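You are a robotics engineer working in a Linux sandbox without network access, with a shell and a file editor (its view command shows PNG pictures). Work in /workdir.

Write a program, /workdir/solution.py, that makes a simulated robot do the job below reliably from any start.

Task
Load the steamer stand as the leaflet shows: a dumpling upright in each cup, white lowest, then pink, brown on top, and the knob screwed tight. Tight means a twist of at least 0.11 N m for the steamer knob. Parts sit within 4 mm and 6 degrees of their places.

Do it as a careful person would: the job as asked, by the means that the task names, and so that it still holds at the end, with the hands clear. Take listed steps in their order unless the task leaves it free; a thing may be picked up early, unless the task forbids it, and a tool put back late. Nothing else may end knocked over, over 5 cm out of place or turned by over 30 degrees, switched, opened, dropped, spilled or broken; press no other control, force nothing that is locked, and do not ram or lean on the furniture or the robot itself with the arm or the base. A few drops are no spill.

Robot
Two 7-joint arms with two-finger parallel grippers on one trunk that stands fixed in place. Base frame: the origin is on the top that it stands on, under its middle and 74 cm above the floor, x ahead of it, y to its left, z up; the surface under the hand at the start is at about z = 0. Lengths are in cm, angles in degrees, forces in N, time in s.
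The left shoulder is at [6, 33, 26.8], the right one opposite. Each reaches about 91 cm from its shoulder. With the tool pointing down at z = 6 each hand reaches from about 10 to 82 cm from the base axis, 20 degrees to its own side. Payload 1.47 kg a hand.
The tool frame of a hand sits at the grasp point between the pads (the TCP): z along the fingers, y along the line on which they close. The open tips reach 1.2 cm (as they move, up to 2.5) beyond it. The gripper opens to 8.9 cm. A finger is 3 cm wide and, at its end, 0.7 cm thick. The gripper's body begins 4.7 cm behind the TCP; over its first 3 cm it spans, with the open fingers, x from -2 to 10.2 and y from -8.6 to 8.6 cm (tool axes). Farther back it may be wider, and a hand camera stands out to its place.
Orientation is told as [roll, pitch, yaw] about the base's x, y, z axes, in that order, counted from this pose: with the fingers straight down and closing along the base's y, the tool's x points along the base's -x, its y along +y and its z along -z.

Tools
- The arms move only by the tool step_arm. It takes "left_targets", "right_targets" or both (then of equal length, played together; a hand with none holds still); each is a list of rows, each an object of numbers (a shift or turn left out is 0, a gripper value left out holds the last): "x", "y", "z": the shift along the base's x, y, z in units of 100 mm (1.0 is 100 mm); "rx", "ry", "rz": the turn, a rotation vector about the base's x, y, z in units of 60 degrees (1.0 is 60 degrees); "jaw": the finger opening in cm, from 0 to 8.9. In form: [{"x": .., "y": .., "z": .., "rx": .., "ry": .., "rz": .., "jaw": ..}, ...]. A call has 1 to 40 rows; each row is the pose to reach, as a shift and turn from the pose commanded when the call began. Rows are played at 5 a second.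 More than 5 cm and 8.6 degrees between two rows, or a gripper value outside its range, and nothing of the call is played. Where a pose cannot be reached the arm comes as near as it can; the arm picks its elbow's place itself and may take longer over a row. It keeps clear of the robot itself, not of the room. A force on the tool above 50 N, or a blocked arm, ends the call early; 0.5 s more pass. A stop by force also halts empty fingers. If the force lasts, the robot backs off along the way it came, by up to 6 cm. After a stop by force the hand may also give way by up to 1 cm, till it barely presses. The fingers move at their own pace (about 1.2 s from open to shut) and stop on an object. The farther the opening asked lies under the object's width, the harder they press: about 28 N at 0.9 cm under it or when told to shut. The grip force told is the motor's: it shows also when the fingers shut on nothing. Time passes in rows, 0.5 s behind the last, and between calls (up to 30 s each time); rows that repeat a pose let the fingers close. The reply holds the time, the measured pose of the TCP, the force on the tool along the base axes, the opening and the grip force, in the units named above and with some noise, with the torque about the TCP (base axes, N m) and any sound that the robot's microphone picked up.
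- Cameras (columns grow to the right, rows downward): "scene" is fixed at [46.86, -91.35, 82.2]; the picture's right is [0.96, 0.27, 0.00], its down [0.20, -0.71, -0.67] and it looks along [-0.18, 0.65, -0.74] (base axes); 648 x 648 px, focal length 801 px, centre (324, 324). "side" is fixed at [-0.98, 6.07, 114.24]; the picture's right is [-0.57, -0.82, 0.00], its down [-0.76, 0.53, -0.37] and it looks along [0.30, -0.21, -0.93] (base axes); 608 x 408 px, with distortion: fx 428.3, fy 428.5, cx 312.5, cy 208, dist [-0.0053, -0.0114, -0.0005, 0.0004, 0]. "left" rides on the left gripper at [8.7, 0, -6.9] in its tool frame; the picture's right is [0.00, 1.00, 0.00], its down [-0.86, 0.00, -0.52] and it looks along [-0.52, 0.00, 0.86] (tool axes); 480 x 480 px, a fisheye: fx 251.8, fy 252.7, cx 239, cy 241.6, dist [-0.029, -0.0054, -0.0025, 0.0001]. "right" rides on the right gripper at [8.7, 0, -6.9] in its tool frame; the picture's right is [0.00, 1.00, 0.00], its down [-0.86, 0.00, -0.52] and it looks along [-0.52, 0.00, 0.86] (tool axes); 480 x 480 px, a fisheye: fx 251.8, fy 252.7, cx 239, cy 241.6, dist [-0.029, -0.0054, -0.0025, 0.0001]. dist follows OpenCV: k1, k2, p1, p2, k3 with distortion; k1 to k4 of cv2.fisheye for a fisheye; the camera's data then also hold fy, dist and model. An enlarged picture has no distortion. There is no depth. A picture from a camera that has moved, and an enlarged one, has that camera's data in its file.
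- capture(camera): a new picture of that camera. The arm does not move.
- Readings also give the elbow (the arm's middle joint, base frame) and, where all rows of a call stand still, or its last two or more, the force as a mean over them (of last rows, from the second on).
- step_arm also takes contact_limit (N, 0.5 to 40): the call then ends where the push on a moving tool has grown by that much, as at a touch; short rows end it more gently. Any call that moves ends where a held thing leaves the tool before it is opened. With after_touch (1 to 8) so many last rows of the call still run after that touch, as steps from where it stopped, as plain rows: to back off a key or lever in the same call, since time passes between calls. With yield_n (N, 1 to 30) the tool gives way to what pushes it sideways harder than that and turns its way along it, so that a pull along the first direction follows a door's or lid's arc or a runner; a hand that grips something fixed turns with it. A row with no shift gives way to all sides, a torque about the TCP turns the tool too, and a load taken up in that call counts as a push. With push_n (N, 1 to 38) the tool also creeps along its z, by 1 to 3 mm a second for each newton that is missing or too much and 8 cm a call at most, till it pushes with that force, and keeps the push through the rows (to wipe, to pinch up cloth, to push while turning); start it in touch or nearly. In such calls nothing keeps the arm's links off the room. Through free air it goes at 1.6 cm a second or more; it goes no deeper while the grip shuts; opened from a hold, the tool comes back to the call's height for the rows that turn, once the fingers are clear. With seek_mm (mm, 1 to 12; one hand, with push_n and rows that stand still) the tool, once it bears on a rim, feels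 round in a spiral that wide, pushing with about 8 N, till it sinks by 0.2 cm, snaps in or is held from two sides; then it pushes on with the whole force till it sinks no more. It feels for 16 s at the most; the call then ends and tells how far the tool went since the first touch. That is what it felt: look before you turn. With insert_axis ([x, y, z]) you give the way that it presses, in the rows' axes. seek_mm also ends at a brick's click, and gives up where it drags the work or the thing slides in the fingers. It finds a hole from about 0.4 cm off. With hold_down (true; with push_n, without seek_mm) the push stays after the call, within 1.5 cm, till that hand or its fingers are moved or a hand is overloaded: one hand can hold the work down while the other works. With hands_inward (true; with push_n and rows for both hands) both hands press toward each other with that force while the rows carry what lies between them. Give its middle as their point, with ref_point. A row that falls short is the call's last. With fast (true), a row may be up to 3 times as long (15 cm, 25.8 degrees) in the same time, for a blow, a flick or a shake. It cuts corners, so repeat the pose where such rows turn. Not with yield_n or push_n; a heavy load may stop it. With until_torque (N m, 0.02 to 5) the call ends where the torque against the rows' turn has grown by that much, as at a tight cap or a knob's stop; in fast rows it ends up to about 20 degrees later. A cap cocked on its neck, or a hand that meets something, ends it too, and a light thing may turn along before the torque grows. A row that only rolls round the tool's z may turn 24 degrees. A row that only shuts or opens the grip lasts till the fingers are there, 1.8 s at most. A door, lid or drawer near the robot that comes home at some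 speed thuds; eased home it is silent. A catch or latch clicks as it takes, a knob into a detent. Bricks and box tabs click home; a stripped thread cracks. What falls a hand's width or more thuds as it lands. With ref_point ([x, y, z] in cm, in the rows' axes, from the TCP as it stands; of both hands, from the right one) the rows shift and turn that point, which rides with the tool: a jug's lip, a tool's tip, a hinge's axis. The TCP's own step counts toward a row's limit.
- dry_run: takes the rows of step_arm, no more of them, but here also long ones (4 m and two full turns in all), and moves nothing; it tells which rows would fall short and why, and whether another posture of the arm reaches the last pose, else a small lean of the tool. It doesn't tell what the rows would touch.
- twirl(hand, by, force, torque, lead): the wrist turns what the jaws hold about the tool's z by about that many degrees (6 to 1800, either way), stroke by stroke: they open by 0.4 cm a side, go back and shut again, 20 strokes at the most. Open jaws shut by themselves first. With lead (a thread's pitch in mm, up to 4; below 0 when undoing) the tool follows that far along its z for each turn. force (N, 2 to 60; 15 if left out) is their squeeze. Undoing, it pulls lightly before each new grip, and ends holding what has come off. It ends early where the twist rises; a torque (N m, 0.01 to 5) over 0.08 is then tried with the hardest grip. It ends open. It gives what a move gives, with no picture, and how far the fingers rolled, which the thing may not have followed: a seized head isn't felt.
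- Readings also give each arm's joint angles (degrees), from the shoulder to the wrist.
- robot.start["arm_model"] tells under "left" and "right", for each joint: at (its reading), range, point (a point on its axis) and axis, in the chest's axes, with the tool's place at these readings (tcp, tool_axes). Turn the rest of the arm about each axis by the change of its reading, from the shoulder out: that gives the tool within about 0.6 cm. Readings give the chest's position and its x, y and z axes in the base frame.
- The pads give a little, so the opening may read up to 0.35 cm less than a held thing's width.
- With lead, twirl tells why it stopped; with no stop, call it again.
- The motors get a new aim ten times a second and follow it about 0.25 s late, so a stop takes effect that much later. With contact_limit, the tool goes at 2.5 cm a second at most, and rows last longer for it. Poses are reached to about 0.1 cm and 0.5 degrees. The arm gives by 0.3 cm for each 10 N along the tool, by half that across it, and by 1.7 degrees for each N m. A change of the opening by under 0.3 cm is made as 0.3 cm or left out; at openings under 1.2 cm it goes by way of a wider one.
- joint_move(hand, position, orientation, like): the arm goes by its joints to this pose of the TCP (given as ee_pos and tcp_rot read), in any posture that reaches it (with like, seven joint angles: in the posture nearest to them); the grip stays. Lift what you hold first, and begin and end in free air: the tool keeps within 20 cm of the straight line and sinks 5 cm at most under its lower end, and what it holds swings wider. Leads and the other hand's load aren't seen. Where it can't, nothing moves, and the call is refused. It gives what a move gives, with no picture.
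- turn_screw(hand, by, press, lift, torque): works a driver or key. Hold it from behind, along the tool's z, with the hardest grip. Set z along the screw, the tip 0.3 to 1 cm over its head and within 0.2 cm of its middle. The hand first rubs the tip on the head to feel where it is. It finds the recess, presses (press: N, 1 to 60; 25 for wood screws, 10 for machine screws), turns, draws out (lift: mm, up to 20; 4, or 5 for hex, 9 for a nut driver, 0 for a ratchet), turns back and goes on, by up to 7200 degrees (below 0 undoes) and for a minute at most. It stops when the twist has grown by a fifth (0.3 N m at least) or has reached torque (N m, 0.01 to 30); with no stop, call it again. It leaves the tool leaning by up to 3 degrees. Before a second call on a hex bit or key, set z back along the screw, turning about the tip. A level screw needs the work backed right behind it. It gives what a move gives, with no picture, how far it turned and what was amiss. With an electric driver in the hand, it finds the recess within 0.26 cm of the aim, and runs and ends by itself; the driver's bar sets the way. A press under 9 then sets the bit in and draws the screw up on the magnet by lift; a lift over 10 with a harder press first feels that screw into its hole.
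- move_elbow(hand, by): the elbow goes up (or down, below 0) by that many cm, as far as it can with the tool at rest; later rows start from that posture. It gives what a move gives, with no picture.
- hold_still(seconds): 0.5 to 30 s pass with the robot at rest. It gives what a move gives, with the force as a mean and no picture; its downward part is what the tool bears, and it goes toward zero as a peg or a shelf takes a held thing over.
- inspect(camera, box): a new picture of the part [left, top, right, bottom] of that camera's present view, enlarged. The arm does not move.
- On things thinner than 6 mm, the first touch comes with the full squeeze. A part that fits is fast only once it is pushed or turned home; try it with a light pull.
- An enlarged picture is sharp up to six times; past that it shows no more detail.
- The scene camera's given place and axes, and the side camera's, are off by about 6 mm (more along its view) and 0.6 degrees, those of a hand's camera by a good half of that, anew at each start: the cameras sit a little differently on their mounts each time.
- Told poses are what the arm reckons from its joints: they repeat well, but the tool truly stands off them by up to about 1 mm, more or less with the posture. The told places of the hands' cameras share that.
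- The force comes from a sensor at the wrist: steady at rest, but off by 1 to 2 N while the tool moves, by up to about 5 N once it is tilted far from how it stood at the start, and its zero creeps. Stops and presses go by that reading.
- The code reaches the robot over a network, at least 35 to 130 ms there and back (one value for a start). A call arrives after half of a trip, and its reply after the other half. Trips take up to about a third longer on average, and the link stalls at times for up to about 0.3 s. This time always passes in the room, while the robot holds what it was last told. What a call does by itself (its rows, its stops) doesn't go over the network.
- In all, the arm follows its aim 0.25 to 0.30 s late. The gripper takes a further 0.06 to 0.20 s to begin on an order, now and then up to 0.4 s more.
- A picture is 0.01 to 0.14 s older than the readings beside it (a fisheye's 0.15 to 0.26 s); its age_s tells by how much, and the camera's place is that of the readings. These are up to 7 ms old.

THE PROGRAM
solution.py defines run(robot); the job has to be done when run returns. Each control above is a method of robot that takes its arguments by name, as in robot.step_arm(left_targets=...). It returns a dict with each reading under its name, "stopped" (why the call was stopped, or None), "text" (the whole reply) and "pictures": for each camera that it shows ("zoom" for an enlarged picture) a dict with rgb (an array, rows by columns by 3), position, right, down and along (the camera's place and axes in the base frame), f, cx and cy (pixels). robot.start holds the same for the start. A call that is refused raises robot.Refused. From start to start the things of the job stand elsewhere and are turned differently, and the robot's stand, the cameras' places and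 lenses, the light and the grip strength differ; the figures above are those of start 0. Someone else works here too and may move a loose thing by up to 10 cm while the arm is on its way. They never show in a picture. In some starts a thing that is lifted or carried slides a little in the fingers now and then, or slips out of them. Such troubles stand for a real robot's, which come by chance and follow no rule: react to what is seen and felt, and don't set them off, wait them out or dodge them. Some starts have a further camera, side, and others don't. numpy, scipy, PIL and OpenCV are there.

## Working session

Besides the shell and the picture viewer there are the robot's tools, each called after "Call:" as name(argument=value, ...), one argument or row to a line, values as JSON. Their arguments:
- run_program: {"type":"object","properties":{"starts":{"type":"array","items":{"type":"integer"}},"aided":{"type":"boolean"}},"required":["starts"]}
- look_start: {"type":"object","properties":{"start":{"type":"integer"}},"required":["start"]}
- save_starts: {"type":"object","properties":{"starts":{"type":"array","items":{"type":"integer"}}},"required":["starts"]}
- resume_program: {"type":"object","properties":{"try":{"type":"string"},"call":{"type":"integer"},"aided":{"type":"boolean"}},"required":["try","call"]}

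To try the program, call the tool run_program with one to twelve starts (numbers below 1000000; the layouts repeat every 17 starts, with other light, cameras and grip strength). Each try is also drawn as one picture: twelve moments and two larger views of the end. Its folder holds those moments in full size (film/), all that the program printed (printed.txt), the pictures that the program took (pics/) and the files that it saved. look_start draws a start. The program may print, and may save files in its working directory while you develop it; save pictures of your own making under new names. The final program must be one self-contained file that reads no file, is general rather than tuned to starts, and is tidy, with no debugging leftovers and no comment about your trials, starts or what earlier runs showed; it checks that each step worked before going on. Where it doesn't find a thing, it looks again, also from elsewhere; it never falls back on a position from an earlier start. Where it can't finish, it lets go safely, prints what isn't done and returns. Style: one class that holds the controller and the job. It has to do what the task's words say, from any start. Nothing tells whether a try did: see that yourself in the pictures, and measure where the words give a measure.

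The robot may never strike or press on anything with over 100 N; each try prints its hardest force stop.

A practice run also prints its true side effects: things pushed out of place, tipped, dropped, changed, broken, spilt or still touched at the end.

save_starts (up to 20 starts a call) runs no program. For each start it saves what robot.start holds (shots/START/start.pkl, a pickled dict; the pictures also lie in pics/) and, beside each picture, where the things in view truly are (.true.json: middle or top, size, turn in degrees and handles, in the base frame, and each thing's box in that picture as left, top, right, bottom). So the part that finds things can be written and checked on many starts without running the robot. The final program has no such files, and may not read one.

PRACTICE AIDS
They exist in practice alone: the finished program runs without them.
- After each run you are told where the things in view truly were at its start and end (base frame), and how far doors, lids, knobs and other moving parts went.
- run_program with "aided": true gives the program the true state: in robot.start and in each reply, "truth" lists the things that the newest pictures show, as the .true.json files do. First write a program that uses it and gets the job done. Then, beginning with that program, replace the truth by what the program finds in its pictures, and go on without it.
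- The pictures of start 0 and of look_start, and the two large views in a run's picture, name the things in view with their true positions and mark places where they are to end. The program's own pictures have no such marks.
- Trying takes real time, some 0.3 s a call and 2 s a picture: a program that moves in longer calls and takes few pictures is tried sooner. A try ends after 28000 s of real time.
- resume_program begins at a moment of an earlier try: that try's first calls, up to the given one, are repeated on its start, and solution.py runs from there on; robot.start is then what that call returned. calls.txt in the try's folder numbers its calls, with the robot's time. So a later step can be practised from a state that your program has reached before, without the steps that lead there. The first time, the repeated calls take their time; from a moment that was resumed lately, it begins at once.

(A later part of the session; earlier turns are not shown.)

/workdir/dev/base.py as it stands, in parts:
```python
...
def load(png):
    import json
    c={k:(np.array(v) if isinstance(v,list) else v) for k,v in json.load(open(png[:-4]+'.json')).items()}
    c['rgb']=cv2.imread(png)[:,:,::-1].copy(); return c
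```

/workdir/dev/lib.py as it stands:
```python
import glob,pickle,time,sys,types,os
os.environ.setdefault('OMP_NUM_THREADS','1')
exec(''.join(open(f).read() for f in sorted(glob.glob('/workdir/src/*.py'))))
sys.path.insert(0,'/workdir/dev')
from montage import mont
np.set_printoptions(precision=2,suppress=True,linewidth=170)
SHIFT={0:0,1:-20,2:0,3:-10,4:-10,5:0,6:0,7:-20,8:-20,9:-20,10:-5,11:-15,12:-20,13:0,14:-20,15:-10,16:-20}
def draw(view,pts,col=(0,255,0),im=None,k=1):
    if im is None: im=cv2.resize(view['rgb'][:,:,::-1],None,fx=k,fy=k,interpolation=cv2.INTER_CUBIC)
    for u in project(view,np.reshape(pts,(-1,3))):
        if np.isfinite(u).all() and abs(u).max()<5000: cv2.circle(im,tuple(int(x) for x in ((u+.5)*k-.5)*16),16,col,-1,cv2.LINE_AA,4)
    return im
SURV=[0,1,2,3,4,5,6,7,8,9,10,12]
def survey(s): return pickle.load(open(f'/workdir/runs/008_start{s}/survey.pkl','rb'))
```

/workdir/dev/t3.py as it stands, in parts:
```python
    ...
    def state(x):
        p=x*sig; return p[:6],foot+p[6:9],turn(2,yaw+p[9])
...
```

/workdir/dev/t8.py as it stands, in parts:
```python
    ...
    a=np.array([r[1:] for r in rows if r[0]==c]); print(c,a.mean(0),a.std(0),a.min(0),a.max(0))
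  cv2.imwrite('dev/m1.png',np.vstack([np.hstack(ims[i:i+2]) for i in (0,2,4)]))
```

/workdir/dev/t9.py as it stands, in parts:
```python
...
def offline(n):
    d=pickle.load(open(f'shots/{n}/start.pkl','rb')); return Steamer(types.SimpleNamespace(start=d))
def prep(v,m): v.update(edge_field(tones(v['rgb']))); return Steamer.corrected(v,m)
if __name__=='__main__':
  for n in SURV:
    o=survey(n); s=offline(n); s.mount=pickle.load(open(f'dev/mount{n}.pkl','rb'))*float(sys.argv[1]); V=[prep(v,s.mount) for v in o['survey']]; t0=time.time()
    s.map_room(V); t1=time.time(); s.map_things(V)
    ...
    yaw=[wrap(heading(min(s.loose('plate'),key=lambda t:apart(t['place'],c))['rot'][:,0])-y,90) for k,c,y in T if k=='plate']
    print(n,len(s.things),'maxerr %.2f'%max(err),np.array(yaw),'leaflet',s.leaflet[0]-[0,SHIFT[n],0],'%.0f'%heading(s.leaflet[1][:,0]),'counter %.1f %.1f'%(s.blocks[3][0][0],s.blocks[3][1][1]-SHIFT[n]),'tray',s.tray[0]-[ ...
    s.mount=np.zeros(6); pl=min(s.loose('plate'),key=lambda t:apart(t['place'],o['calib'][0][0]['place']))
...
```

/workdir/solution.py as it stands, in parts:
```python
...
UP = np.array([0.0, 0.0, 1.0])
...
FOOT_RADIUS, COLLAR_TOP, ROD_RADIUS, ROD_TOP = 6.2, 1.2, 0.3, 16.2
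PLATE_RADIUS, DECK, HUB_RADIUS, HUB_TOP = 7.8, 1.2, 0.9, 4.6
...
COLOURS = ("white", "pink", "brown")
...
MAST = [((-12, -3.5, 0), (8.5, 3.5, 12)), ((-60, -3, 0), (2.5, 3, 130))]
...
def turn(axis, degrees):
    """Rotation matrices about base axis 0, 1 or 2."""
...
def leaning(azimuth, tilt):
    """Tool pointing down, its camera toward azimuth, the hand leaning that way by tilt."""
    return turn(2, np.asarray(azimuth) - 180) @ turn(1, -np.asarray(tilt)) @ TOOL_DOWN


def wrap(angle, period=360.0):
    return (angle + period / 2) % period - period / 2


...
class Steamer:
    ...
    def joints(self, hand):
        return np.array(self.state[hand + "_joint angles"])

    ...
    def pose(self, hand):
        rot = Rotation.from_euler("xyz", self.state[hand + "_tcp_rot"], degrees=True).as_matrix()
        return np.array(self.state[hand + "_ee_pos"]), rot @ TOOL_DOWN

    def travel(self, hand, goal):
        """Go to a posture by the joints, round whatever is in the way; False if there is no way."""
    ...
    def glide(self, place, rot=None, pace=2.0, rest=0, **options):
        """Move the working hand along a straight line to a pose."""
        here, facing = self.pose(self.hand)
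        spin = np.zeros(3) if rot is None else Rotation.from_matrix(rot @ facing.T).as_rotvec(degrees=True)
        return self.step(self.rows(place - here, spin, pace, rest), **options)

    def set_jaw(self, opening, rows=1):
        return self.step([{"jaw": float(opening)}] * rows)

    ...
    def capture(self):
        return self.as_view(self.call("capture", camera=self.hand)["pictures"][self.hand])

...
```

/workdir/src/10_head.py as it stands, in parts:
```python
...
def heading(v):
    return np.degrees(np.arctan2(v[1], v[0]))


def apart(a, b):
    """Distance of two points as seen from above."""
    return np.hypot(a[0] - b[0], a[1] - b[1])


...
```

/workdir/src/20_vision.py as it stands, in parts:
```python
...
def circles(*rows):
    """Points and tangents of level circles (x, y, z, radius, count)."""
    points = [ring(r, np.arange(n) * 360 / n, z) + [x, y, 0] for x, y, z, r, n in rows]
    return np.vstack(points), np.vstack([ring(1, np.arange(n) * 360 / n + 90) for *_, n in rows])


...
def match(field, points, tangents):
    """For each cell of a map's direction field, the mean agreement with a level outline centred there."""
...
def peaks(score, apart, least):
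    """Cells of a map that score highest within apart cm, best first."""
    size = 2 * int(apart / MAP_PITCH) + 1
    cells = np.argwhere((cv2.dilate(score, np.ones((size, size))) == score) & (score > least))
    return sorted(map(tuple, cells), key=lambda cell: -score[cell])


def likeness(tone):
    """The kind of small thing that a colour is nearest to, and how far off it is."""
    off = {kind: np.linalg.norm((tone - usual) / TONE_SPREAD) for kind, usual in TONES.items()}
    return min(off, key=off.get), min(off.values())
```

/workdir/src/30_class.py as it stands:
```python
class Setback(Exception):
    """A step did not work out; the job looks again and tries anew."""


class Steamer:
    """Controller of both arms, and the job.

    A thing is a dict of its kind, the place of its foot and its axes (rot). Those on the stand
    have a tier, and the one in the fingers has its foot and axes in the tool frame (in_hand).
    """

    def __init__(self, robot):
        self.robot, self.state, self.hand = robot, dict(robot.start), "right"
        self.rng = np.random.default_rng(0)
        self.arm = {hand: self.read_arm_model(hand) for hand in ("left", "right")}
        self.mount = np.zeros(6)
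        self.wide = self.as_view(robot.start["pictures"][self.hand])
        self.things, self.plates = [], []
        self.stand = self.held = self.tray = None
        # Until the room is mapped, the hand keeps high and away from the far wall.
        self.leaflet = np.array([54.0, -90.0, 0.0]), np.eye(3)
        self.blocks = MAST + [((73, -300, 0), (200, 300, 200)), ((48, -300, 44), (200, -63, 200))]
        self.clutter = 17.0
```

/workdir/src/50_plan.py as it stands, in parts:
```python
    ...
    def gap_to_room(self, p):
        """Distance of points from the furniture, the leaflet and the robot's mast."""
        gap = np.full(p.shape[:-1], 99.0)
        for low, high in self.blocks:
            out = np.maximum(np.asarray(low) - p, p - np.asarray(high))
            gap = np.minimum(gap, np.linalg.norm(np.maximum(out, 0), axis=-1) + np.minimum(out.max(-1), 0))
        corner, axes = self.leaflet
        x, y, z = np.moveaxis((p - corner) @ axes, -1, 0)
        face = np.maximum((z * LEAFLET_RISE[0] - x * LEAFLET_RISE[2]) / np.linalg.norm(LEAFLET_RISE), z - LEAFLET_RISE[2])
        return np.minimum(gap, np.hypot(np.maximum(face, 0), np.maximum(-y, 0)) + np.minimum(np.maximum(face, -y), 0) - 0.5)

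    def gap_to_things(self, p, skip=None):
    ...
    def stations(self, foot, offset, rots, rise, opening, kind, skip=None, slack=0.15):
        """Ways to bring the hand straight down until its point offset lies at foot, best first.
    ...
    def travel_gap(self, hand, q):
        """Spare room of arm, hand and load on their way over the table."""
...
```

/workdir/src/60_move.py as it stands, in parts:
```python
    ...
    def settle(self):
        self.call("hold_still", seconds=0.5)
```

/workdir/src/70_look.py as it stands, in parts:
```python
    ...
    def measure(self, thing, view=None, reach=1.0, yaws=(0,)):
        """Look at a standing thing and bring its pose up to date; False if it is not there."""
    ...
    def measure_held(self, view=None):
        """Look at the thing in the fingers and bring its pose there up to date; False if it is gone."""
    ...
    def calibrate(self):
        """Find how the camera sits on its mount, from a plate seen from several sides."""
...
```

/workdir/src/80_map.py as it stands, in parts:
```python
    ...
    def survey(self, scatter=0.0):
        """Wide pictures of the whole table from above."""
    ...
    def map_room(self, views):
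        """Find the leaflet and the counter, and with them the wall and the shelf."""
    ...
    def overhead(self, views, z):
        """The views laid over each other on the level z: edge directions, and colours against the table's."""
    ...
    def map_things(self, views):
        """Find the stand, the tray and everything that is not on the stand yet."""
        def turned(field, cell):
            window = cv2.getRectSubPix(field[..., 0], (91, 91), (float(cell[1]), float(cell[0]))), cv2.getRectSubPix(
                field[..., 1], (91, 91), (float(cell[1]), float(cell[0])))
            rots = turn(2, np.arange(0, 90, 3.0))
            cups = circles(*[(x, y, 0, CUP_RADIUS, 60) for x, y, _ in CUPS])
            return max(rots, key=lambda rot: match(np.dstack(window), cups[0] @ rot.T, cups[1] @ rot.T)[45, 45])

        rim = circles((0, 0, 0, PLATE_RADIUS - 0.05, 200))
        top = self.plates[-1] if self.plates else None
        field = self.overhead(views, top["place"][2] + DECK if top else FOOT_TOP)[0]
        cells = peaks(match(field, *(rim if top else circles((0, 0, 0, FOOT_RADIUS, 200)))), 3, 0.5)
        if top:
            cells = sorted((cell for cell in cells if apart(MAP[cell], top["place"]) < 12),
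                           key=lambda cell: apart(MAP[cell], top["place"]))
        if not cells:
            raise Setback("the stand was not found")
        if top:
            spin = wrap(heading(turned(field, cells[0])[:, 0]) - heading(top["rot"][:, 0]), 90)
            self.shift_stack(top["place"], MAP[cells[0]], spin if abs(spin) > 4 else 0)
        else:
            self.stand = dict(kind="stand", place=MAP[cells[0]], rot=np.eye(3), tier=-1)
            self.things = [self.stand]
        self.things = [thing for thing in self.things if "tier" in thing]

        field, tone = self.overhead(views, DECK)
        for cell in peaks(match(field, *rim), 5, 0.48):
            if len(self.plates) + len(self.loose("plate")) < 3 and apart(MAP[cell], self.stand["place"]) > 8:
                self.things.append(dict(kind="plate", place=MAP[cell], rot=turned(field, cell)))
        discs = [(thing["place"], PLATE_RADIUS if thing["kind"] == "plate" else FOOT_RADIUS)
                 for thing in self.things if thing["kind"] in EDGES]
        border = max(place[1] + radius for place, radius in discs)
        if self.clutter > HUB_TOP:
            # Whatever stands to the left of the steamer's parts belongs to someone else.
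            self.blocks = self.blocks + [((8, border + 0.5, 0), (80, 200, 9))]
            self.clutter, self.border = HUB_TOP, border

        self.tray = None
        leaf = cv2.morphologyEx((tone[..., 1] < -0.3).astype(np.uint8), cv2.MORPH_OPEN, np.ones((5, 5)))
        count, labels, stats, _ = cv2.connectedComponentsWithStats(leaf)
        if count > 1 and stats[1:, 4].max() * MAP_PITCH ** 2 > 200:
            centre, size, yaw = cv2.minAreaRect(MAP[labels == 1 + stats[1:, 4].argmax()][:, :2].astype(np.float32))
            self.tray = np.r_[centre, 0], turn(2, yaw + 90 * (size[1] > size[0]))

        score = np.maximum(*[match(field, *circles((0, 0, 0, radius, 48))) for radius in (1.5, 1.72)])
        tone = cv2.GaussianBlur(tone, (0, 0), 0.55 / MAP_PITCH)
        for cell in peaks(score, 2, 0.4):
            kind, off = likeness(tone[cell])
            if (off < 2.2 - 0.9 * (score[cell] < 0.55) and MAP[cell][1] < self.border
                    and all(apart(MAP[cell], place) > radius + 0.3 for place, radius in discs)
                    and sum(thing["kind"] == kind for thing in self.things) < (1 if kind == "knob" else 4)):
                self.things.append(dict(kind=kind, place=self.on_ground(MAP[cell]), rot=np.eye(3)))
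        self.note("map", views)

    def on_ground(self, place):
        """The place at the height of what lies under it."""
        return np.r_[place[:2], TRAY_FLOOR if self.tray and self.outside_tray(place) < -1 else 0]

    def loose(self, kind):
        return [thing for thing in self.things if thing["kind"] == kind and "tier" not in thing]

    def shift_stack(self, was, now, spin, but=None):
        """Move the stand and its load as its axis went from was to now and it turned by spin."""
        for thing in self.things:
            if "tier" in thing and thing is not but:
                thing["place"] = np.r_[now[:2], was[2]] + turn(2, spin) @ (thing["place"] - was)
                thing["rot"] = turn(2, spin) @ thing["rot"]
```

```bash
cd /workdir && python dev/t9.py 1 | grep -v mount
```

```text
0 17 maxerr 0.28 [ 1.  1. -1.] leaflet [ 54.8 -35.2   0. ] -1 counter 11.0 -60.0 tray [ 36.6 -42.6   0. ] 0 border 24.4 1.5+0.9s
1 17 maxerr 0.36 [0. 1. 0.] leaflet [ 53.6 -36.6   0. ] -2 counter 11.6 -60.1 tray [ 36.4 -42.2   0. ] 180 border 25.4 1.6+1.0s
2 17 maxerr 26.41 [-1.  0. -1.] leaflet [ 54.8 -35.2   0. ] -1 counter 11.3 -60.0 tray [ 36.6 -42.4   0. ] 180 border 24.6 1.6+1.0s
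3 17 maxerr 19.96 [0. 0. 1.] leaflet [ 55.4 -36.6   0. ] 0 counter 11.6 -60.2 tray [ 36.5 -42.4   0. ] 180 border 25.0 1.6+1.0s
4 17 maxerr 22.12 [ 1. 35.  1.] leaflet [ 55.2 -37.6   0. ] -1 counter 11.3 -60.2 tray [ 36.4 -42.5   0. ] 0 border 21.8 1.5+1.0s
5 17 maxerr 0.32 [0. 1. 1.] leaflet [ 55.  -35.2   0. ] 0 counter 11.0 -60.0 tray [ 36.6 -42.7   0. ] 180 border 23.4 1.6+1.1s
6 17 maxerr 0.32 [ 1. -1.  0.] leaflet [ 54.6 -36.4   0. ] -1 counter 11.0 -60.0 tray [ 36.6 -42.4   0. ] 180 border 24.4 1.7+1.0s
7 17 maxerr 0.32 [1. 0. 0.] leaflet [ 55.  -35.6   0. ] 0 counter 11.3 -60.1 tray [ 36.4 -42.4   0. ] 0 border 25.2 1.7+1.1s
8 17 maxerr 0.45 [ 1. -1. -1.] leaflet [ 55.  -35.6   0. ] 0 counter 11.3 -60.1 tray [ 36.4 -42.3   0. ] 180 border 24.6 1.6+1.0s
9 17 maxerr 0.22 [ 0.  1. -1.] leaflet [ 54.6 -35.    0. ] -1 counter 11.3 -59.8 tray [ 36.4 -42.1   0. ] 0 border 24.4 1.7+1.0s
10 17 maxerr 0.50 [ 1.  2. -1.] leaflet [ 54.6 -35.2   0. ] -1 counter 11.3 -60.1 tray [ 36.5 -42.5   0. ] 180 border 24.2 1.7+1.1s
12 17 maxerr 0.36 [-1. -2. -1.] leaflet [ 55.2 -35.8   0. ] 0 counter 11.3 -60.4 tray [ 36.5 -42.5   0. ] 0 border 24.6 1.7+1.1s
```

```bash
cd /workdir && cat > dev/t10.py <<'E'
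exec(open('dev/t9.py').read().split("if __name__")[0])
ims=[]
for n in map(int,sys.argv[1:]):
    o=survey(n); s=offline(n); s.mount=pickle.load(open(f'dev/mount{n}.pkl','rb')); V=[prep(v,s.mount) for v in o['survey']]
    s.map_room(V); s.map_things(V); F,C=s.overhead(V,DECK)
    im=np.clip(np.exp(C@np.linalg.inv(OPPONENT))*[190,165,130]-15,0,255).astype(np.uint8)[:,:,::-1].copy()
    for t in s.things:
        u=((t['place'][:2]-MAP[0,0,:2])/MAP_PITCH)[::-1].astype(int); cv2.circle(im,tuple(map(int,u)),13,(255,0,0)); cv2.putText(im,t['kind'][:2],tuple(map(int,u+[10,-8])),0,.4,(0,0,0))
    ims.append(im)
    S=np.maximum(*[match(F, *circles((0, 0, 0, radius, 48))) for radius in (1.5, 1.72)]); Cb=cv2.GaussianBlur(C,(0,0),2.75)
    print(n,[(MAP[c][:2].round(),round(float(S[c]),2),likeness(Cb[c])[0],round(likeness(Cb[c])[1],1)) for c in peaks(S,2,.4) if likeness(Cb[c])[1]<2.5 and all(apart(MAP[c],p['place'])>8.1 for p in s.loose('plate'))])
    Sp=match(F,*circles((0,0,0,7.75,200))); print([(MAP[c][:2].round(),round(float(Sp[c]),2)) for c in peaks(Sp,5,.4)])
cv2.imwrite('dev/m1.png',np.hstack(ims))
E
python dev/t10.py 2 3 4
```

```text
2 [(array([ 33., -50.]), 0.9, 'pink', np.float64(0.7)), (array([ 28., -37.]), 0.89, 'white', np.float64(0.3)), (array([ 44., -48.]), 0.88, 'white', np.float64(0.5)), (array([ 46., -25.]), 0.88, 'pink', np.float64(0.6)), (array([ 35., -34.]), 0.88, 'pink', np.float64(0.5)), (array([ 56., -45.]), 0.86, 'knob', np.float64(0.7)), (array([ 16., -25.]), 0.82, 'pink', np.float64(0.4)), (array([ 47., -16.]), 0.8, 'white', np.float64(0.8)), (array([ 29., -24.]), 0.79, 'brown', np.float64(0.5)), (array([ 16., -50.]), 0.78, 'brown', np.float64(0.9)), (array([ 57., -56.]), 0.78, 'brown', np.float64(1.1)), (array([ 38., -26.]), 0.78, 'white', np.float64(0.3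)), (array([ 40., -55.]), 0.69, 'brown', np.float64(0.8))]
[(array([42., -2.]), 0.89), (array([46., 17.]), 0.83), (array([20., 12.]), 0.81), (array([  7., -32.]), 0.41)]
3 [(array([ 41., -58.]), 0.94, 'brown', np.float64(0.2)), (array([ 32., -35.]), 0.92, 'pink', np.float64(0.3)), (array([ 14., -50.]), 0.92, 'brown', np.float64(0.4)), (array([ 18., -61.]), 0.92, 'brown', np.float64(0.4)), (array([ 33., -59.]), 0.92, 'white', np.float64(0.3)), (array([ 51., -36.]), 0.91, 'knob', np.float64(0.2)), (array([ 16., -43.]), 0.9, 'pink', np.float64(0.3)), (array([ 37., -65.]), 0.9, 'pink', np.float64(0.7)), (array([ 57., -57.]), 0.9, 'pink', np.float64(0.3)), (array([ 40., -31.]), 0.89, 'brown', np.float64(0.5)), (array([ 46., -30.]), 0.81, 'white', np.float64(0.3)), (array([ 26., -32.]), 0.79, 'white', np.float64(0.2)), (array([ 15., -34.]), 0.79, 'white', np.float64(0.3))]
[(array([ 43., -13.]), 0.89), (array([46.,  7.]), 0.87), (array([21.,  7.]), 0.83), (array([  5., -33.]), 0.48)]
4 [(array([ 40., -57.]), 0.94, 'brown', np.float64(0.2)), (array([ 42., -50.]), 0.93, 'brown', np.float64(0.2)), (array([ 54., -66.]), 0.91, 'pink', np.float64(0.7)), (array([ 53., -58.]), 0.88, 'white', np.float64(0.4)), (array([ 40., -32.]), 0.88, 'pink', np.float64(0.4)), (array([ 28., -20.]), 0.88, 'pink', np.float64(0.4)), (array([ 58., -55.]), 0.87, 'brown', np.float64(0.5)), (array([ 37., -38.]), 0.87, 'knob', np.float64(0.6)), (array([ 33., -27.]), 0.87, 'white', np.float64(0.3)), (array([ 23., -28.]), 0.86, 'pink', np.float64(0.4)), (array([ 31., -66.]), 0.8, 'brown', np.float64(0.8)), (array([ 17., -38.]), 0.74, 'white', np.float64(0.4)), (array([  8., -64.]), 0.69, 'white', np.float64(0.4)), (array([52., 13.]), 0.45, 'white', np.float64(1.6)), (array([53.,  9.]), 0.43, 'white', np.float64(2.2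)), (array([  7., -80.]), 0.41, 'white', np.float64(0.8))]
[(array([ 44., -12.]), 0.92), (array([17.,  4.]), 0.91), (array([  6., -33.]), 0.66), (array([52.,  8.]), 0.44)]
```

View /workdir/dev/m1.png

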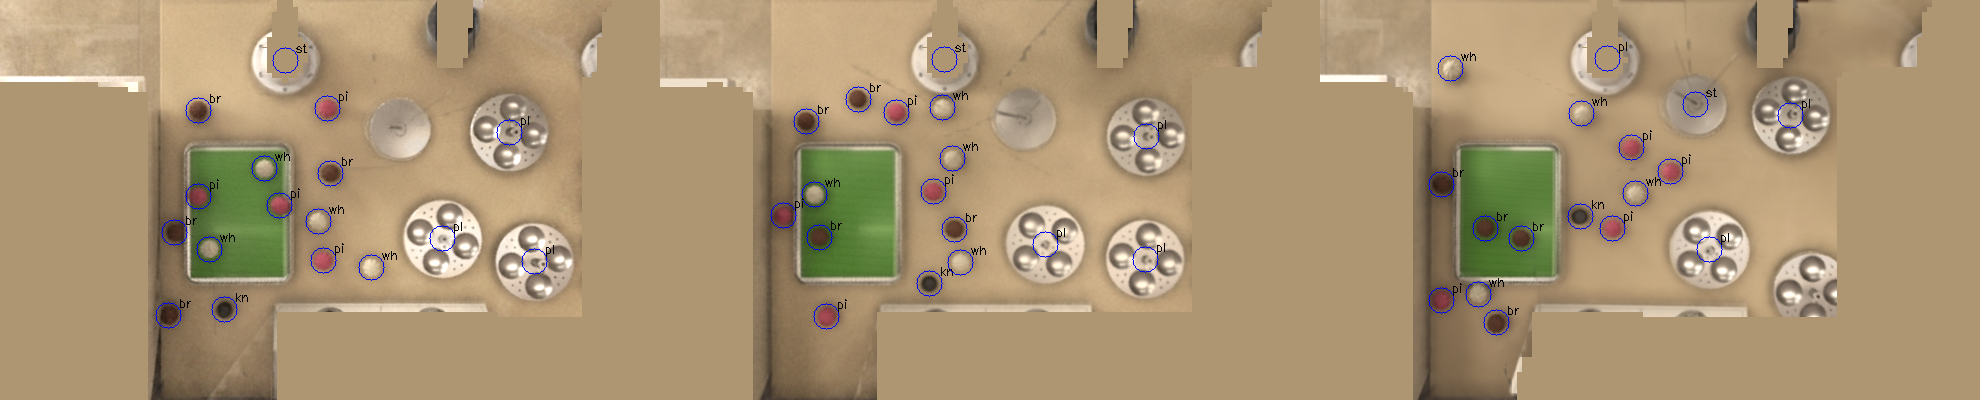

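```bash
cd /workdir/src && python - <<'E'
p='50_plan.py'; s=open(p).read()
s=s.replace('''        return np.minimum(gap, np.hypot(np.maximum(face, 0), np.maximum(-y, 0)) + np.minimum(np.maximum(face, -y), 0) - 0.5)
''','''        side = np.maximum(-y, y - LEAFLET_WIDTH)
        return np.minimum(gap, np.hypot(np.maximum(face, 0), np.maximum(side, 0)) + np.minimum(np.maximum(face, side), 0) - 0.5)
''')
s=s.replace('''        for low, high in self.blocks:
''','''        for low, high in self.blocks:
''').replace('''        corner, axes = self.leaflet
''','''        if self.leaflet is None:
            return gap
        corner, axes = self.leaflet
''')
open(p,'w').write(s)
p='30_class.py'; s=open(p).read()
a=s.index('        self.stand = self.held'); 
s=s[:a]+'''        self.stand = self.held = self.tray = self.leaflet = self.border = None
        # Until the room is mapped, the hand keeps high and away from the far wall.
        self.blocks = MAST + [((73, -300, 0), (200, 300, 200)), ((48, -300, 44), (200, -63, 200)),
                              ((60, -300, 0), (200, 300, 27))]
        self.clutter = 17.0

'''
open(p,'w').write(s)
p='80_map.py'; s=open(p).read()
s=s.replace('''        cells = peaks(match(field, *(rim if top else circles((0, 0, 0, FOOT_RADIUS, 200)))), 3, 0.5)
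''','''        cells = discs_in(field, rim if top else circles((0, 0, 0, FOOT_RADIUS, 200)))
''').replace('''        for cell in peaks(match(field, *rim), 5, 0.48):
''','''        for cell in discs_in(field, rim):
''').replace('''        rim = circles((0, 0, 0, PLATE_RADIUS - 0.05, 200))
''','''        def discs_in(field, circle):
            bases = [np.zeros(3)] + [arm["points"][0] for arm in self.arm.values()]
            return [cell for cell in peaks(match(field, *circle), 4, 0.48) if min(apart(MAP[cell], base) for base in bases) > 10]

        rim = circles((0, 0, 0, PLATE_RADIUS - 0.05, 200))
''')
s=s.replace('''        border = max(place[1] + radius for place, radius in discs)
        if self.clutter > HUB_TOP:
            # Whatever stands to the left of the steamer's parts belongs to someone else.
            self.blocks = self.blocks + [((8, border + 0.5, 0), (80, 200, 9))]
            self.clutter, self.border = HUB_TOP, border
''','''        border = max(place[1] + radius for place, radius in discs) if self.border is None else self.border
''').replace("MAP[cell][1] < self.border","MAP[cell][1] < border")
s=s.replace('''    def on_ground''','''    def fence_off(self):
        """Whatever stands to the left of the steamer's parts belongs to someone else: keep off it."""
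        self.border = max(plate["place"][1] for plate in self.loose("plate")) + PLATE_RADIUS + 0.5
        self.blocks = self.blocks + [((8, self.border, 0), (80, 200, 9)), ((self.leaflet[0][0], self.border + 3, 0), (80, 200, 27))]
        self.clutter = HUB_TOP

    def on_ground''')
open(p,'w').write(s)
E
cat > 90_job.py <<'E'
    # ------------------------------------------------------------------ handling

    @staticmethod
    def grip(tilt, height, x, z):
        """A thing's foot in the tool frame when its axis passes (x, 0, z) at this height."""
        return np.array([x, 0, z]) - leaning(0, tilt).T @ UP * height

    def hover(self, ways):
        """Go to the top of the first of these ways that the arm can get to."""
        for way in sorted(ways, key=lambda way: way["cost"] + np.linalg.norm(way["q"] - self.joints(self.hand)) / 400)[:4]:
            if self.travel(self.hand, way["q"]):
                self.settle()
                return way
        raise Setback("the arm finds no way there")

    def pick(self, thing, plan, opening, squeeze):
        """Take a standing thing along one of the ways that plan() offers."""
        self.set_jaw(opening)
        for _ in range(3):
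            was = thing["place"]
            way = self.hover(plan())
            if not self.measure(thing, reach=1.2, yaws=(-3, 0, 3) if thing["kind"] == "plate" else (0,)):
                raise Setback("the %s is not where it was" % thing["kind"])
            if apart(was, thing["place"]) < 0.8:
                break
        goal = thing["place"] - way["rot"] @ way["offset"]
        self.glide(goal + 3.5 * UP, way["rot"], rest=1)
        if self.glide(goal, pace=0.5, rest=1, contact_limit=4)["stopped"]:
            raise Setback("the fingers met something on their way to the %s" % thing["kind"])
        self.set_jaw(squeeze, 2)
        self.note("gripped", thing)
        tool, axes = self.pose(self.hand)
        thing["in_hand"] = (thing["place"] - tool) @ axes, axes.T @ thing["rot"]
        self.held = thing
        self.glide(goal + 7 * UP, pace=1.2, rest=2)
        if not self.measure_held():
            raise Setback("the %s did not come along" % thing["kind"])

    def carrying(self, foot, yaws, rise, opening, slack=0.15):
        """Ways to set the held thing down upright at foot, turned to one of the yaws."""
        offset, rot = self.held["in_hand"]
        return self.stations(foot, offset, turn(2, yaws) @ rot.T, rise, opening, self.held["kind"], slack=slack)

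    def hold_at(self, foot, yaw=None, **options):
        """Bring the held thing's foot to a place, upright, and turned to yaw if one is given."""
        offset, rot = self.held["in_hand"]
        now = self.pose(self.hand)[1] @ rot
        righted = Rotation.align_vectors(UP, now[:, 2])[0].as_matrix() @ now
        if yaw is not None:
            righted = turn(2, wrap(yaw - heading(righted[:, 0]), 90)) @ righted
        return self.glide(foot - righted @ rot.T @ offset, righted @ rot.T, **options)

    def let_go(self, opening):
        thing, (tool, axes) = self.held, self.pose(self.hand)
        thing["place"], thing["rot"] = tool + axes @ thing["in_hand"][0], axes @ thing["in_hand"][1]
        self.set_jaw(opening, 2)
        self.held = None

    def top(self):
        return self.plates[-1] if self.plates else self.stand

    def measure_stack(self, view=None):
        """Look at the top of the stack and bring the poses of all its parts up to date."""
        top = self.top()
        was, faced = top["place"], heading(top["rot"][:, 0])
        if not self.measure(top, view, 0.8):
            raise Setback("the stand is not where it was")
        top["place"][2] = was[2]
        self.shift_stack(was, top["place"], wrap(heading(top["rot"][:, 0]) - faced), but=top)

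    # ------------------------------------------------------------------ the job

    def add_plate(self):
        tier = len(self.plates)
        seat = COLLAR_TOP + tier * HUB_TOP
        rise = ROD_TOP + 1.0 - seat
        azimuths = np.arange(0, 360, 10.0)
        offset, rots = self.grip(37, 4.05, -0.3, 1.0), leaning(azimuths, 37)
        onto = self.stations(self.stand["place"] + seat * UP, offset, rots, rise, 3.2, "plate")

        def plan(plate):
            ways = []
            for way in self.stations(plate["place"], offset, rots, 7, 3.6, "plate", plate):
                costs = [last["cost"] for last in onto if not self.plates or abs(wrap(heading(
                    (last["rot"] @ way["rot"].T @ plate["rot"])[:, 0]) - heading(self.top()["rot"][:, 0]), 90)) <= 5]
                if costs:
                    ways.append(dict(way, cost=way["cost"] + min(costs)))
            return ways

        if self.held is None:
            plate = min(self.loose("plate"), key=lambda plate: apart(plate["place"], self.stand["place"]), default=None)
            if plate is None:
                raise Setback("no plate is in sight")
            self.pick(plate, lambda: plan(plate), 3.6, 0)
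        plate = self.held
        yaws = heading(self.top()["rot"][:, 0]) + np.arange(0, 360, 90 if self.plates else 10)
        self.hover(self.carrying(self.stand["place"] + seat * UP, yaws, rise, 3.2))
        for _ in range(3):
            view = self.capture()
            if not self.measure_held(view):
                raise Setback("the plate is no longer in the fingers")
            self.measure_stack(view)
            off = apart(plate["place"], self.stand["place"])
            self.hold_at(self.stand["place"] + (ROD_TOP + 0.7) * UP, yaws[0] if self.plates else None, rest=3)
            if off < 0.15:
                break
        self.note("over", plate)
        goal = self.stand["place"] + (seat - 0.3) * UP
        for _ in range(6):
            here = self.pose(self.hand)[0]
            foot = here + self.pose(self.hand)[1] @ plate["in_hand"][0]
            self.note("down", plate, foot)
            if foot[2] < seat + 0.25:
                break
            self.glide(here - (foot[2] - goal[2]) * UP, pace=0.5, contact_limit=5)
        else:
            raise Setback("the plate does not slide down the rod")
        self.let_go(3.2)
        plate.update(tier=tier, place=self.stand["place"] + seat * UP, rot=turn(2, heading(plate["rot"][:, 0])))
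        self.plates.append(plate)
        self.glide(self.pose(self.hand)[0] + rise * UP, rest=2)
        self.measure_stack()

    def add_dumpling(self, colour, cup):
        plate = self.top()
        rise = ROD_TOP + 0.5 - plate["place"][2]
        azimuths = np.arange(0, 360, 10.0)

        def seat():
            return plate["place"] + plate["rot"] @ CUPS[cup]

        def plan(dumpling):
            ways = []
            for tilt, extra in ((20, 0), (14, 0), (27, 0.5), (33, 1)):
                offset, rots = self.grip(tilt, 1.3, 0.7, 2.45), leaning(azimuths, tilt)
                onto = self.stations(seat() + 0.4 * UP, offset, rots, rise, 3.9, colour, slack=-0.1)
                if onto:
                    ways += [dict(way, cost=way["cost"] + onto[0]["cost"] + extra)
                             for way in self.stations(dumpling["place"], offset, rots, 7, 4.6, colour, dumpling)]
                if any(way["cost"] < 5 for way in ways):
                    break
            return ways

        if self.held is None:
            dumpling = min(self.loose(colour), key=lambda thing: apart(thing["place"], seat()), default=None)
            if dumpling is None:
                raise Setback("no %s dumpling is in sight" % colour)
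            self.pick(dumpling, lambda: plan(dumpling), 4.6, 3.0)
        dumpling = self.held
        self.hover(self.carrying(seat() + 0.4 * UP, azimuths, rise, 3.9, -0.1))
        self.measure_stack()
        self.hold_at(seat() + 4 * UP, rest=2)
        view = self.capture()
        if not self.measure_held(view):
            raise Setback("the dumpling is no longer in the fingers")
        self.measure_stack(view)
        self.hold_at(seat() + 2 * UP)
        self.hold_at(seat() + 0.4 * UP, pace=0.4, rest=1, contact_limit=4)
        self.note("lowered", dumpling, seat())
        self.let_go(3.9)
        dumpling.update(tier=plate["tier"], cup=cup, place=seat(), rot=np.eye(3))
        self.glide(self.pose(self.hand)[0] + 4 * UP, pace=1.0)
        self.glide(self.pose(self.hand)[0] + (rise - 4) * UP, rest=2)
        self.note("placed", dumpling, seat())

    def get_ready(self):
        self.travel("left", PARKED)
        views = self.survey()
        self.map_room(views)
        self.map_things(views)
        self.clutter = 9.0
        self.calibrate()
        self.map_room(views)
        self.map_things(views)
        self.fence_off()
E
cd .. && cat > dev/build.sh <<'E'
#!/bin/bash
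# usage: build.sh [dev scripts...]
cd /workdir; cat src/*.py "$@" > solution.py; python -m pyflakes solution.py 2>/dev/null; python -c "import ast;ast.parse(open('solution.py').read())"
E
chmod +x dev/build.sh; cat > dev/dbg.py <<'E'


import pickle, time
np.set_printoptions(precision=2, suppress=True, linewidth=190)


class Dev(Steamer):
    log = []

    def truth(s, thing):
        name = {'plate': 'steamer plate', 'stand': 'steamer stand'}.get(thing['kind'], thing['kind'])
        L = [t for t in s.state.get('truth') or [] if name in t['name']]
        if not L: return ''
        h = {'plate': 2.3, 'stand': 8.1}.get(thing['kind'], 1.6); c = thing['place'] + thing['rot'][:, 2] * h
        t = min(L, key=lambda t: np.linalg.norm(t['centre'] - c))
        y = ' dyaw %.0f' % wrap(heading(thing['rot'][:, 0]) - t['yaw'], 90) if thing['kind'] == 'plate' else ''
        return 'est-true %s tilt %.0f/%s%s' % (c - t['centre'], np.degrees(np.arccos(min(thing['rot'][2, 2], 1))), t['tilt'], y)

    def note(s, what, *a):
        d = s.state; head = '%6.1f %-9s' % (d['t'], what)
        slim = lambda v: {k: x for k, x in v.items() if k not in ('energy', 'direction')}
        if what in ('measure', 'held'):
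            print(head, '#%d' % len(s.log), a[0]['kind'], a[0]['place'], 'sup %.2f' % a[2], s.truth(a[0]))
            s.log.append(dict(what=what, thing=dict(a[0]), view=slim(a[1]), things=[dict(t) for t in s.things if t is not a[0]], truth=d.get('truth'), mount=s.mount))
        elif what == 'calibrate': print(head, s.mount, len(a[1]), 'sup %.2f' % a[2], s.truth(a[0]))
        elif what == 'map':
            print(head, ' '.join('%s(%.0f,%.0f)' % (t['kind'][:2], *t['place'][:2]) for t in s.things if 'tier' not in t or t is s.stand))
            s.log.append(dict(what=what, views=[slim(v) for v in a[0]], things=[dict(t) for t in s.things], mount=s.mount))
        elif what == 'placed':
            s.measure(dict(a[0]))
        else:
            print(head, a[0]['kind'] if a and isinstance(a[0], dict) else '', *[x for x in a if not isinstance(x, dict)], 'w', d['right_opening'], 'g', d['right_grasp_force'], 'F', d['right_contact_force'], 'T', d['right_ft_torque'], d['stopped'] or '')

    def dump(s):
        pickle.dump(s.log, open('log.pkl', 'wb'))
E
cat > dev/e7.py <<'E'


def run(robot):
    s = Dev(robot)
    try:
        s.get_ready()
        for colour in COLOURS:
            s.add_plate()
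            for cup in range(4):
                s.add_dumpling(colour, cup)
    except Setback as e:
        print('SETBACK', e)
    finally:
        s.dump(); print('cpu', time.process_time())
E
sed -i "s/,'border %.1f'%(s.border-SHIFT\[n\])//" dev/t9.py; python dev/t9.py 1 | grep -v mount | cut -c1-60; python dev/t9.py 0 | grep -v mount | cut -c1-60; dev/build.sh dev/dbg.py dev/e7.py
```

```text
0 17 maxerr 0.28 [ 1.  1. -1.] leaflet [ 54.8 -35.2   0. ] -
1 17 maxerr 0.36 [0. 1. 0.] leaflet [ 53.6 -36.6   0. ] -2 c
2 17 maxerr 0.36 [-1.  0. -1.] leaflet [ 54.8 -35.2   0. ] -
3 17 maxerr 0.32 [0. 0. 1.] leaflet [ 55.4 -36.6   0. ] 0 co
4 17 maxerr 0.64 [ 1. -1.  1.] leaflet [ 55.2 -37.6   0. ] -
5 17 maxerr 0.32 [0. 1. 1.] leaflet [ 55.  -35.2   0. ] 0 co
6 17 maxerr 0.32 [ 1. -1.  0.] leaflet [ 54.6 -36.4   0. ] -
7 17 maxerr 0.32 [1. 0. 0.] leaflet [ 55.  -35.6   0. ] 0 co
8 17 maxerr 0.45 [ 1. -1. -1.] leaflet [ 55.  -35.6   0. ] 0
9 17 maxerr 0.22 [ 0.  1. -1.] leaflet [ 54.6 -35.    0. ] -
10 17 maxerr 0.50 [ 1.  2. -1.] leaflet [ 54.6 -35.2   0. ] 
12 17 maxerr 0.36 [-1. -2. -1.] leaflet [ 55.2 -35.8   0. ] 
0 17 maxerr 0.36 [ 1.  1. -1.] leaflet [ 54.4 -34.8   0. ] -
1 17 maxerr 0.32 [0. 1. 0.] leaflet [ 54.  -37.4   0. ] -1 c
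2 12 maxerr 33.15 [-1.  0. -1.] leaflet [ 55.  -35.2   0. ] 
3 17 maxerr 0.70 [0. 0. 1.] leaflet [ 55.2 -36.4   0. ] 0 co
4 17 maxerr 1.06 [-2. -1.  1.] leaflet [ 55.4 -37.6   0. ] -
5 17 maxerr 0.60 [0. 1. 1.] leaflet [ 54.6 -35.2   0. ] 0 co
6 17 maxerr 0.32 [ 1.  2. -3.] leaflet [ 54.6 -36.4   0. ] -
7 17 maxerr 0.72 [1. 0. 0.] leaflet [ 54.8 -34.8   0. ] -1 c
8 17 maxerr 0.73 [1. 2. 2.] leaflet [ 54.8 -34.8   0. ] 0 co
9 17 maxerr 0.42 [ 0.  1. -1.] leaflet [ 55.  -35.2   0. ] -
10 14 maxerr 29.56 [ 1. -1. -1.] leaflet [ 55.2 -35.2   0. ]
12 17 maxerr 0.57 [-1.  1. -1.] leaflet [ 54.8 -36.    0. ] 
```

Call:
run_program(
  starts=[0],
  aided=true,
)

```text
start 0: the program ran to its end; ended at 87 s after 59 calls; force stops 0; side effects: none; picture: runs/009_start0/film.png
truly, at the start (base frame, cm): steamer stand middle [13.7, -10.9, 8.1], turned 18.0 degrees; steamer plate middle [18.6, 13.0, 2.3], turned -64.0 degrees; white dumpling middle [12.8, -22.5, 1.6], turned 114.0 degrees; white dumpling middle [55.4, -48.2, 1.6], turned 118.0 degrees; white dumpling middle [30.7, -56.9, 1.6], turned -24.0 degrees; white dumpling middle [37.8, -35.9, 2.0], turned -145.0 degrees; steamer plate middle [47.7, 16.5, 2.3], turned -70.0 degrees; pink dumpling middle [49.7, -17.5, 1.6], turned 71.0 degrees; pink dumpling middle [27.0, -29.3, 1.6], turned -90.0 degrees; pink dumpling middle [43.8, -22.8, 1.6], turned 77.0 degrees; pink dumpling middle [37.4, -21.6, 1.6], turned -112.0 degrees; steamer plate middle [45.5, -2.2, 2.3], turned -50.0 degrees; brown dumpling middle [29.0, -40.1, 2.0], turned -43.0 degrees; brown dumpling middle [47.2, -44.2, 2.0], turned -29.0 degrees; brown dumpling middle [33.9, -46.2, 2.0], turned -96.0 degrees; brown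 dumpling middle [19.7, -48.8, 1.6], turned -107.0 degrees
truly, at the end (base frame, cm): steamer stand middle [13.7, -10.9, 8.1], turned 18.0 degrees; steamer plate middle [18.6, 13.0, 2.3], turned -64.0 degrees; white dumpling middle [12.8, -22.5, 1.6], turned 114.0 degrees; white dumpling middle [55.4, -48.2, 1.6], turned 118.0 degrees; white dumpling middle [30.7, -56.9, 1.6], turned -24.0 degrees; white dumpling middle [37.8, -35.9, 2.0], turned -145.0 degrees; steamer plate middle [47.7, 16.5, 2.3], turned -70.0 degrees; pink dumpling middle [49.7, -17.5, 1.6], turned 71.0 degrees; pink dumpling middle [27.0, -29.3, 1.6], turned -90.0 degrees; pink dumpling middle [43.8, -22.8, 1.6], turned 77.0 degrees; pink dumpling middle [37.4, -21.6, 1.6], turned -112.0 degrees; steamer plate middle [45.5, -2.2, 2.3], turned -50.0 degrees; brown dumpling middle [29.0, -40.1, 2.0], turned -43.0 degrees; brown dumpling middle [47.2, -44.2, 2.0], turned -29.0 degrees; brown dumpling middle [33.9, -46.2, 2.0], turned -96.0 degrees; brown dumpling middle [19.7, -48.8, 1.6], turned -107.0 degrees
  13.8 map       st(13,-11) pl(45,-2) pl(48,17) pl(19,13) pi(37,-22) pi(44,-23) kn(44,-17) pi(50,-17) br(34,-46) pi(27,-29) br(20,-49) br(47,-44) br(29,-40) wh(55,-48) wh(38,-36) wh(31,-57) wh(13,-23)
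  81.8 calibrate [-0.09 -0.09  0.22  0.07  0.26 -0.19] 4 sup 0.95 est-true [-0.03  0.    0.02] tilt 0/0 dyaw -0
  81.8 map       st(14,-11) pl(46,-2) pl(48,16) pl(19,13) br(34,-46) kn(44,-17) br(29,-40) pi(38,-22) br(47,-44) pi(50,-17) pi(44,-23) pi(27,-29) br(20,-49) wh(38,-36) wh(56,-48) wh(13,-23) wh(31,-57)
SETBACK the arm finds no way there
cpu 26.874081731
```

```bash
cd /workdir && cat runs/009_start0/calls.txt | cut -c1-150 | tail -45; cat > dev/t11.py <<'E'
exec(open('dev/t9.py').read().split("if __name__")[0])
L=pickle.load(open('runs/009_start0/log.pkl','rb')); s=offline(0); m=L[-1]; s.mount=m['mount']; V=[prep(v,s.mount) for v in m['views']]
s.state['left_joint angles']=PARKED; s.map_room(V); s.map_things(V); s.fence_off()
az=np.arange(0,360,10.); off,rots=s.grip(37,4.05,-.3,1.),leaning(az,37)
print(len(s.stations(s.stand['place']+1.2*UP,off,rots,16,3.2,'plate')))
for p in s.loose('plate'): print(p['place'],[round(w['cost'],1) for w in s.stations(p['place'],off,rots,7,3.6,'plate',p)][:5])
E
python dev/t11.py
```

```text
1 3.5 s joint_move
2 6.1 s joint_move
3 6.2 s capture
4 7.6 s joint_move
5 7.7 s capture
6 9.5 s joint_move
7 9.5 s capture
8 11.7 s joint_move
9 11.8 s capture
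10 13.8 s joint_move
11 13.8 s capture
12 20.3 s joint_move
13 23.5 s joint_move
14 24.5 s hold_still
15 24.6 s inspect
16 30.1 s joint_move
17 31.1 s hold_still
18 31.2 s inspect
19 34.4 s joint_move
20 35.4 s hold_still
21 35.5 s inspect
22 36.5 s joint_move
23 37.6 s joint_move
24 38.8 s joint_move
25 39.9 s joint_move
26 42.7 s joint_move
27 44.0 s joint_move
28 46.3 s joint_move
29 47.4 s joint_move
30 50.6 s joint_move
31 53.7 s joint_move
32 56.1 s joint_move
33 58.4 s joint_move
34 59.5 s joint_move
35 62.9 s joint_move
36 66.7 s joint_move
37 67.7 s joint_move
38 68.7 s joint_move
39 70.2 s joint_move
40 80.7 s joint_move
41 81.8 s hold_still
42 81.8 s inspect
43 86.7 s step_arm
77
[45.6 -2.2  0. ] [np.float64(0.2), np.float64(0.2), np.float64(0.2), np.float64(0.2), np.float64(0.3)]
[47.8 16.4  0. ] [np.float64(0.2), np.float64(0.2), np.float64(0.2), np.float64(0.3), np.float64(0.3)]
[18.8 12.8  0. ] [np.float64(0.2), np.float64(0.2), np.float64(0.2), np.float64(0.2), np.float64(0.2)]
```

```bash
cd /workdir && cat > dev/t12.py <<'E'
exec(open('dev/t9.py').read().split("if __name__")[0])
class Fake(Steamer):
    """kinematic only"""
    def call(s,name,**a):
        if name=='joint_move':
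            h=a['hand']; s.state[h+'_joint angles']=a['like']; s.state[h+'_ee_pos']=a['position']; s.state[h+'_tcp_rot']=a['orientation']; print('   jm',np.array(a['like']).round(),np.array(a['position']).round())
        return dict(stopped=None)
    def enlarge(s,*a): print('look',s.travel_gap('right',s.joints('right'))); return None
    def fit(s,t,*a): return t['place'],t['rot'],1
L=pickle.load(open('runs/009_start0/log.pkl','rb')); d=pickle.load(open('shots/0/start.pkl','rb')); s=Fake(types.SimpleNamespace(start=d,Refused=KeyError)); m=L[0]; V=[prep(v,s.mount) for v in m['views']]
s.state['left_joint angles']=PARKED; s.state['right_joint angles']=V[-1]['joints']['right']; s.map_room(V); s.map_things(V); s.clutter=9; s.calibrate()
E
python dev/t12.py
```

```text
   jm [  1.  -9.  15. 119. -10.  77.  24.] [ 45. -26.  27.]
   jm [ 40.   7.  36. 122.  -5.  53. -88.] [18. 13. 16.]
look [2.24]
   jm [ 30.   7.  45. 123.  -6.  53. 152.] [19. 12. 16.]
look [2.24]
   jm [ 36.   8.  39. 121.  -6.  53.  32.] [19. 13. 16.]
look [2.24]
   jm [ 36.   3.  39. 116.  -2.  62.  29.] [19. 13. 22.]
   jm [ 95.  43. -31.  69.  17.  93. 168.] [21. 21. 17.]
look [0.1]
```

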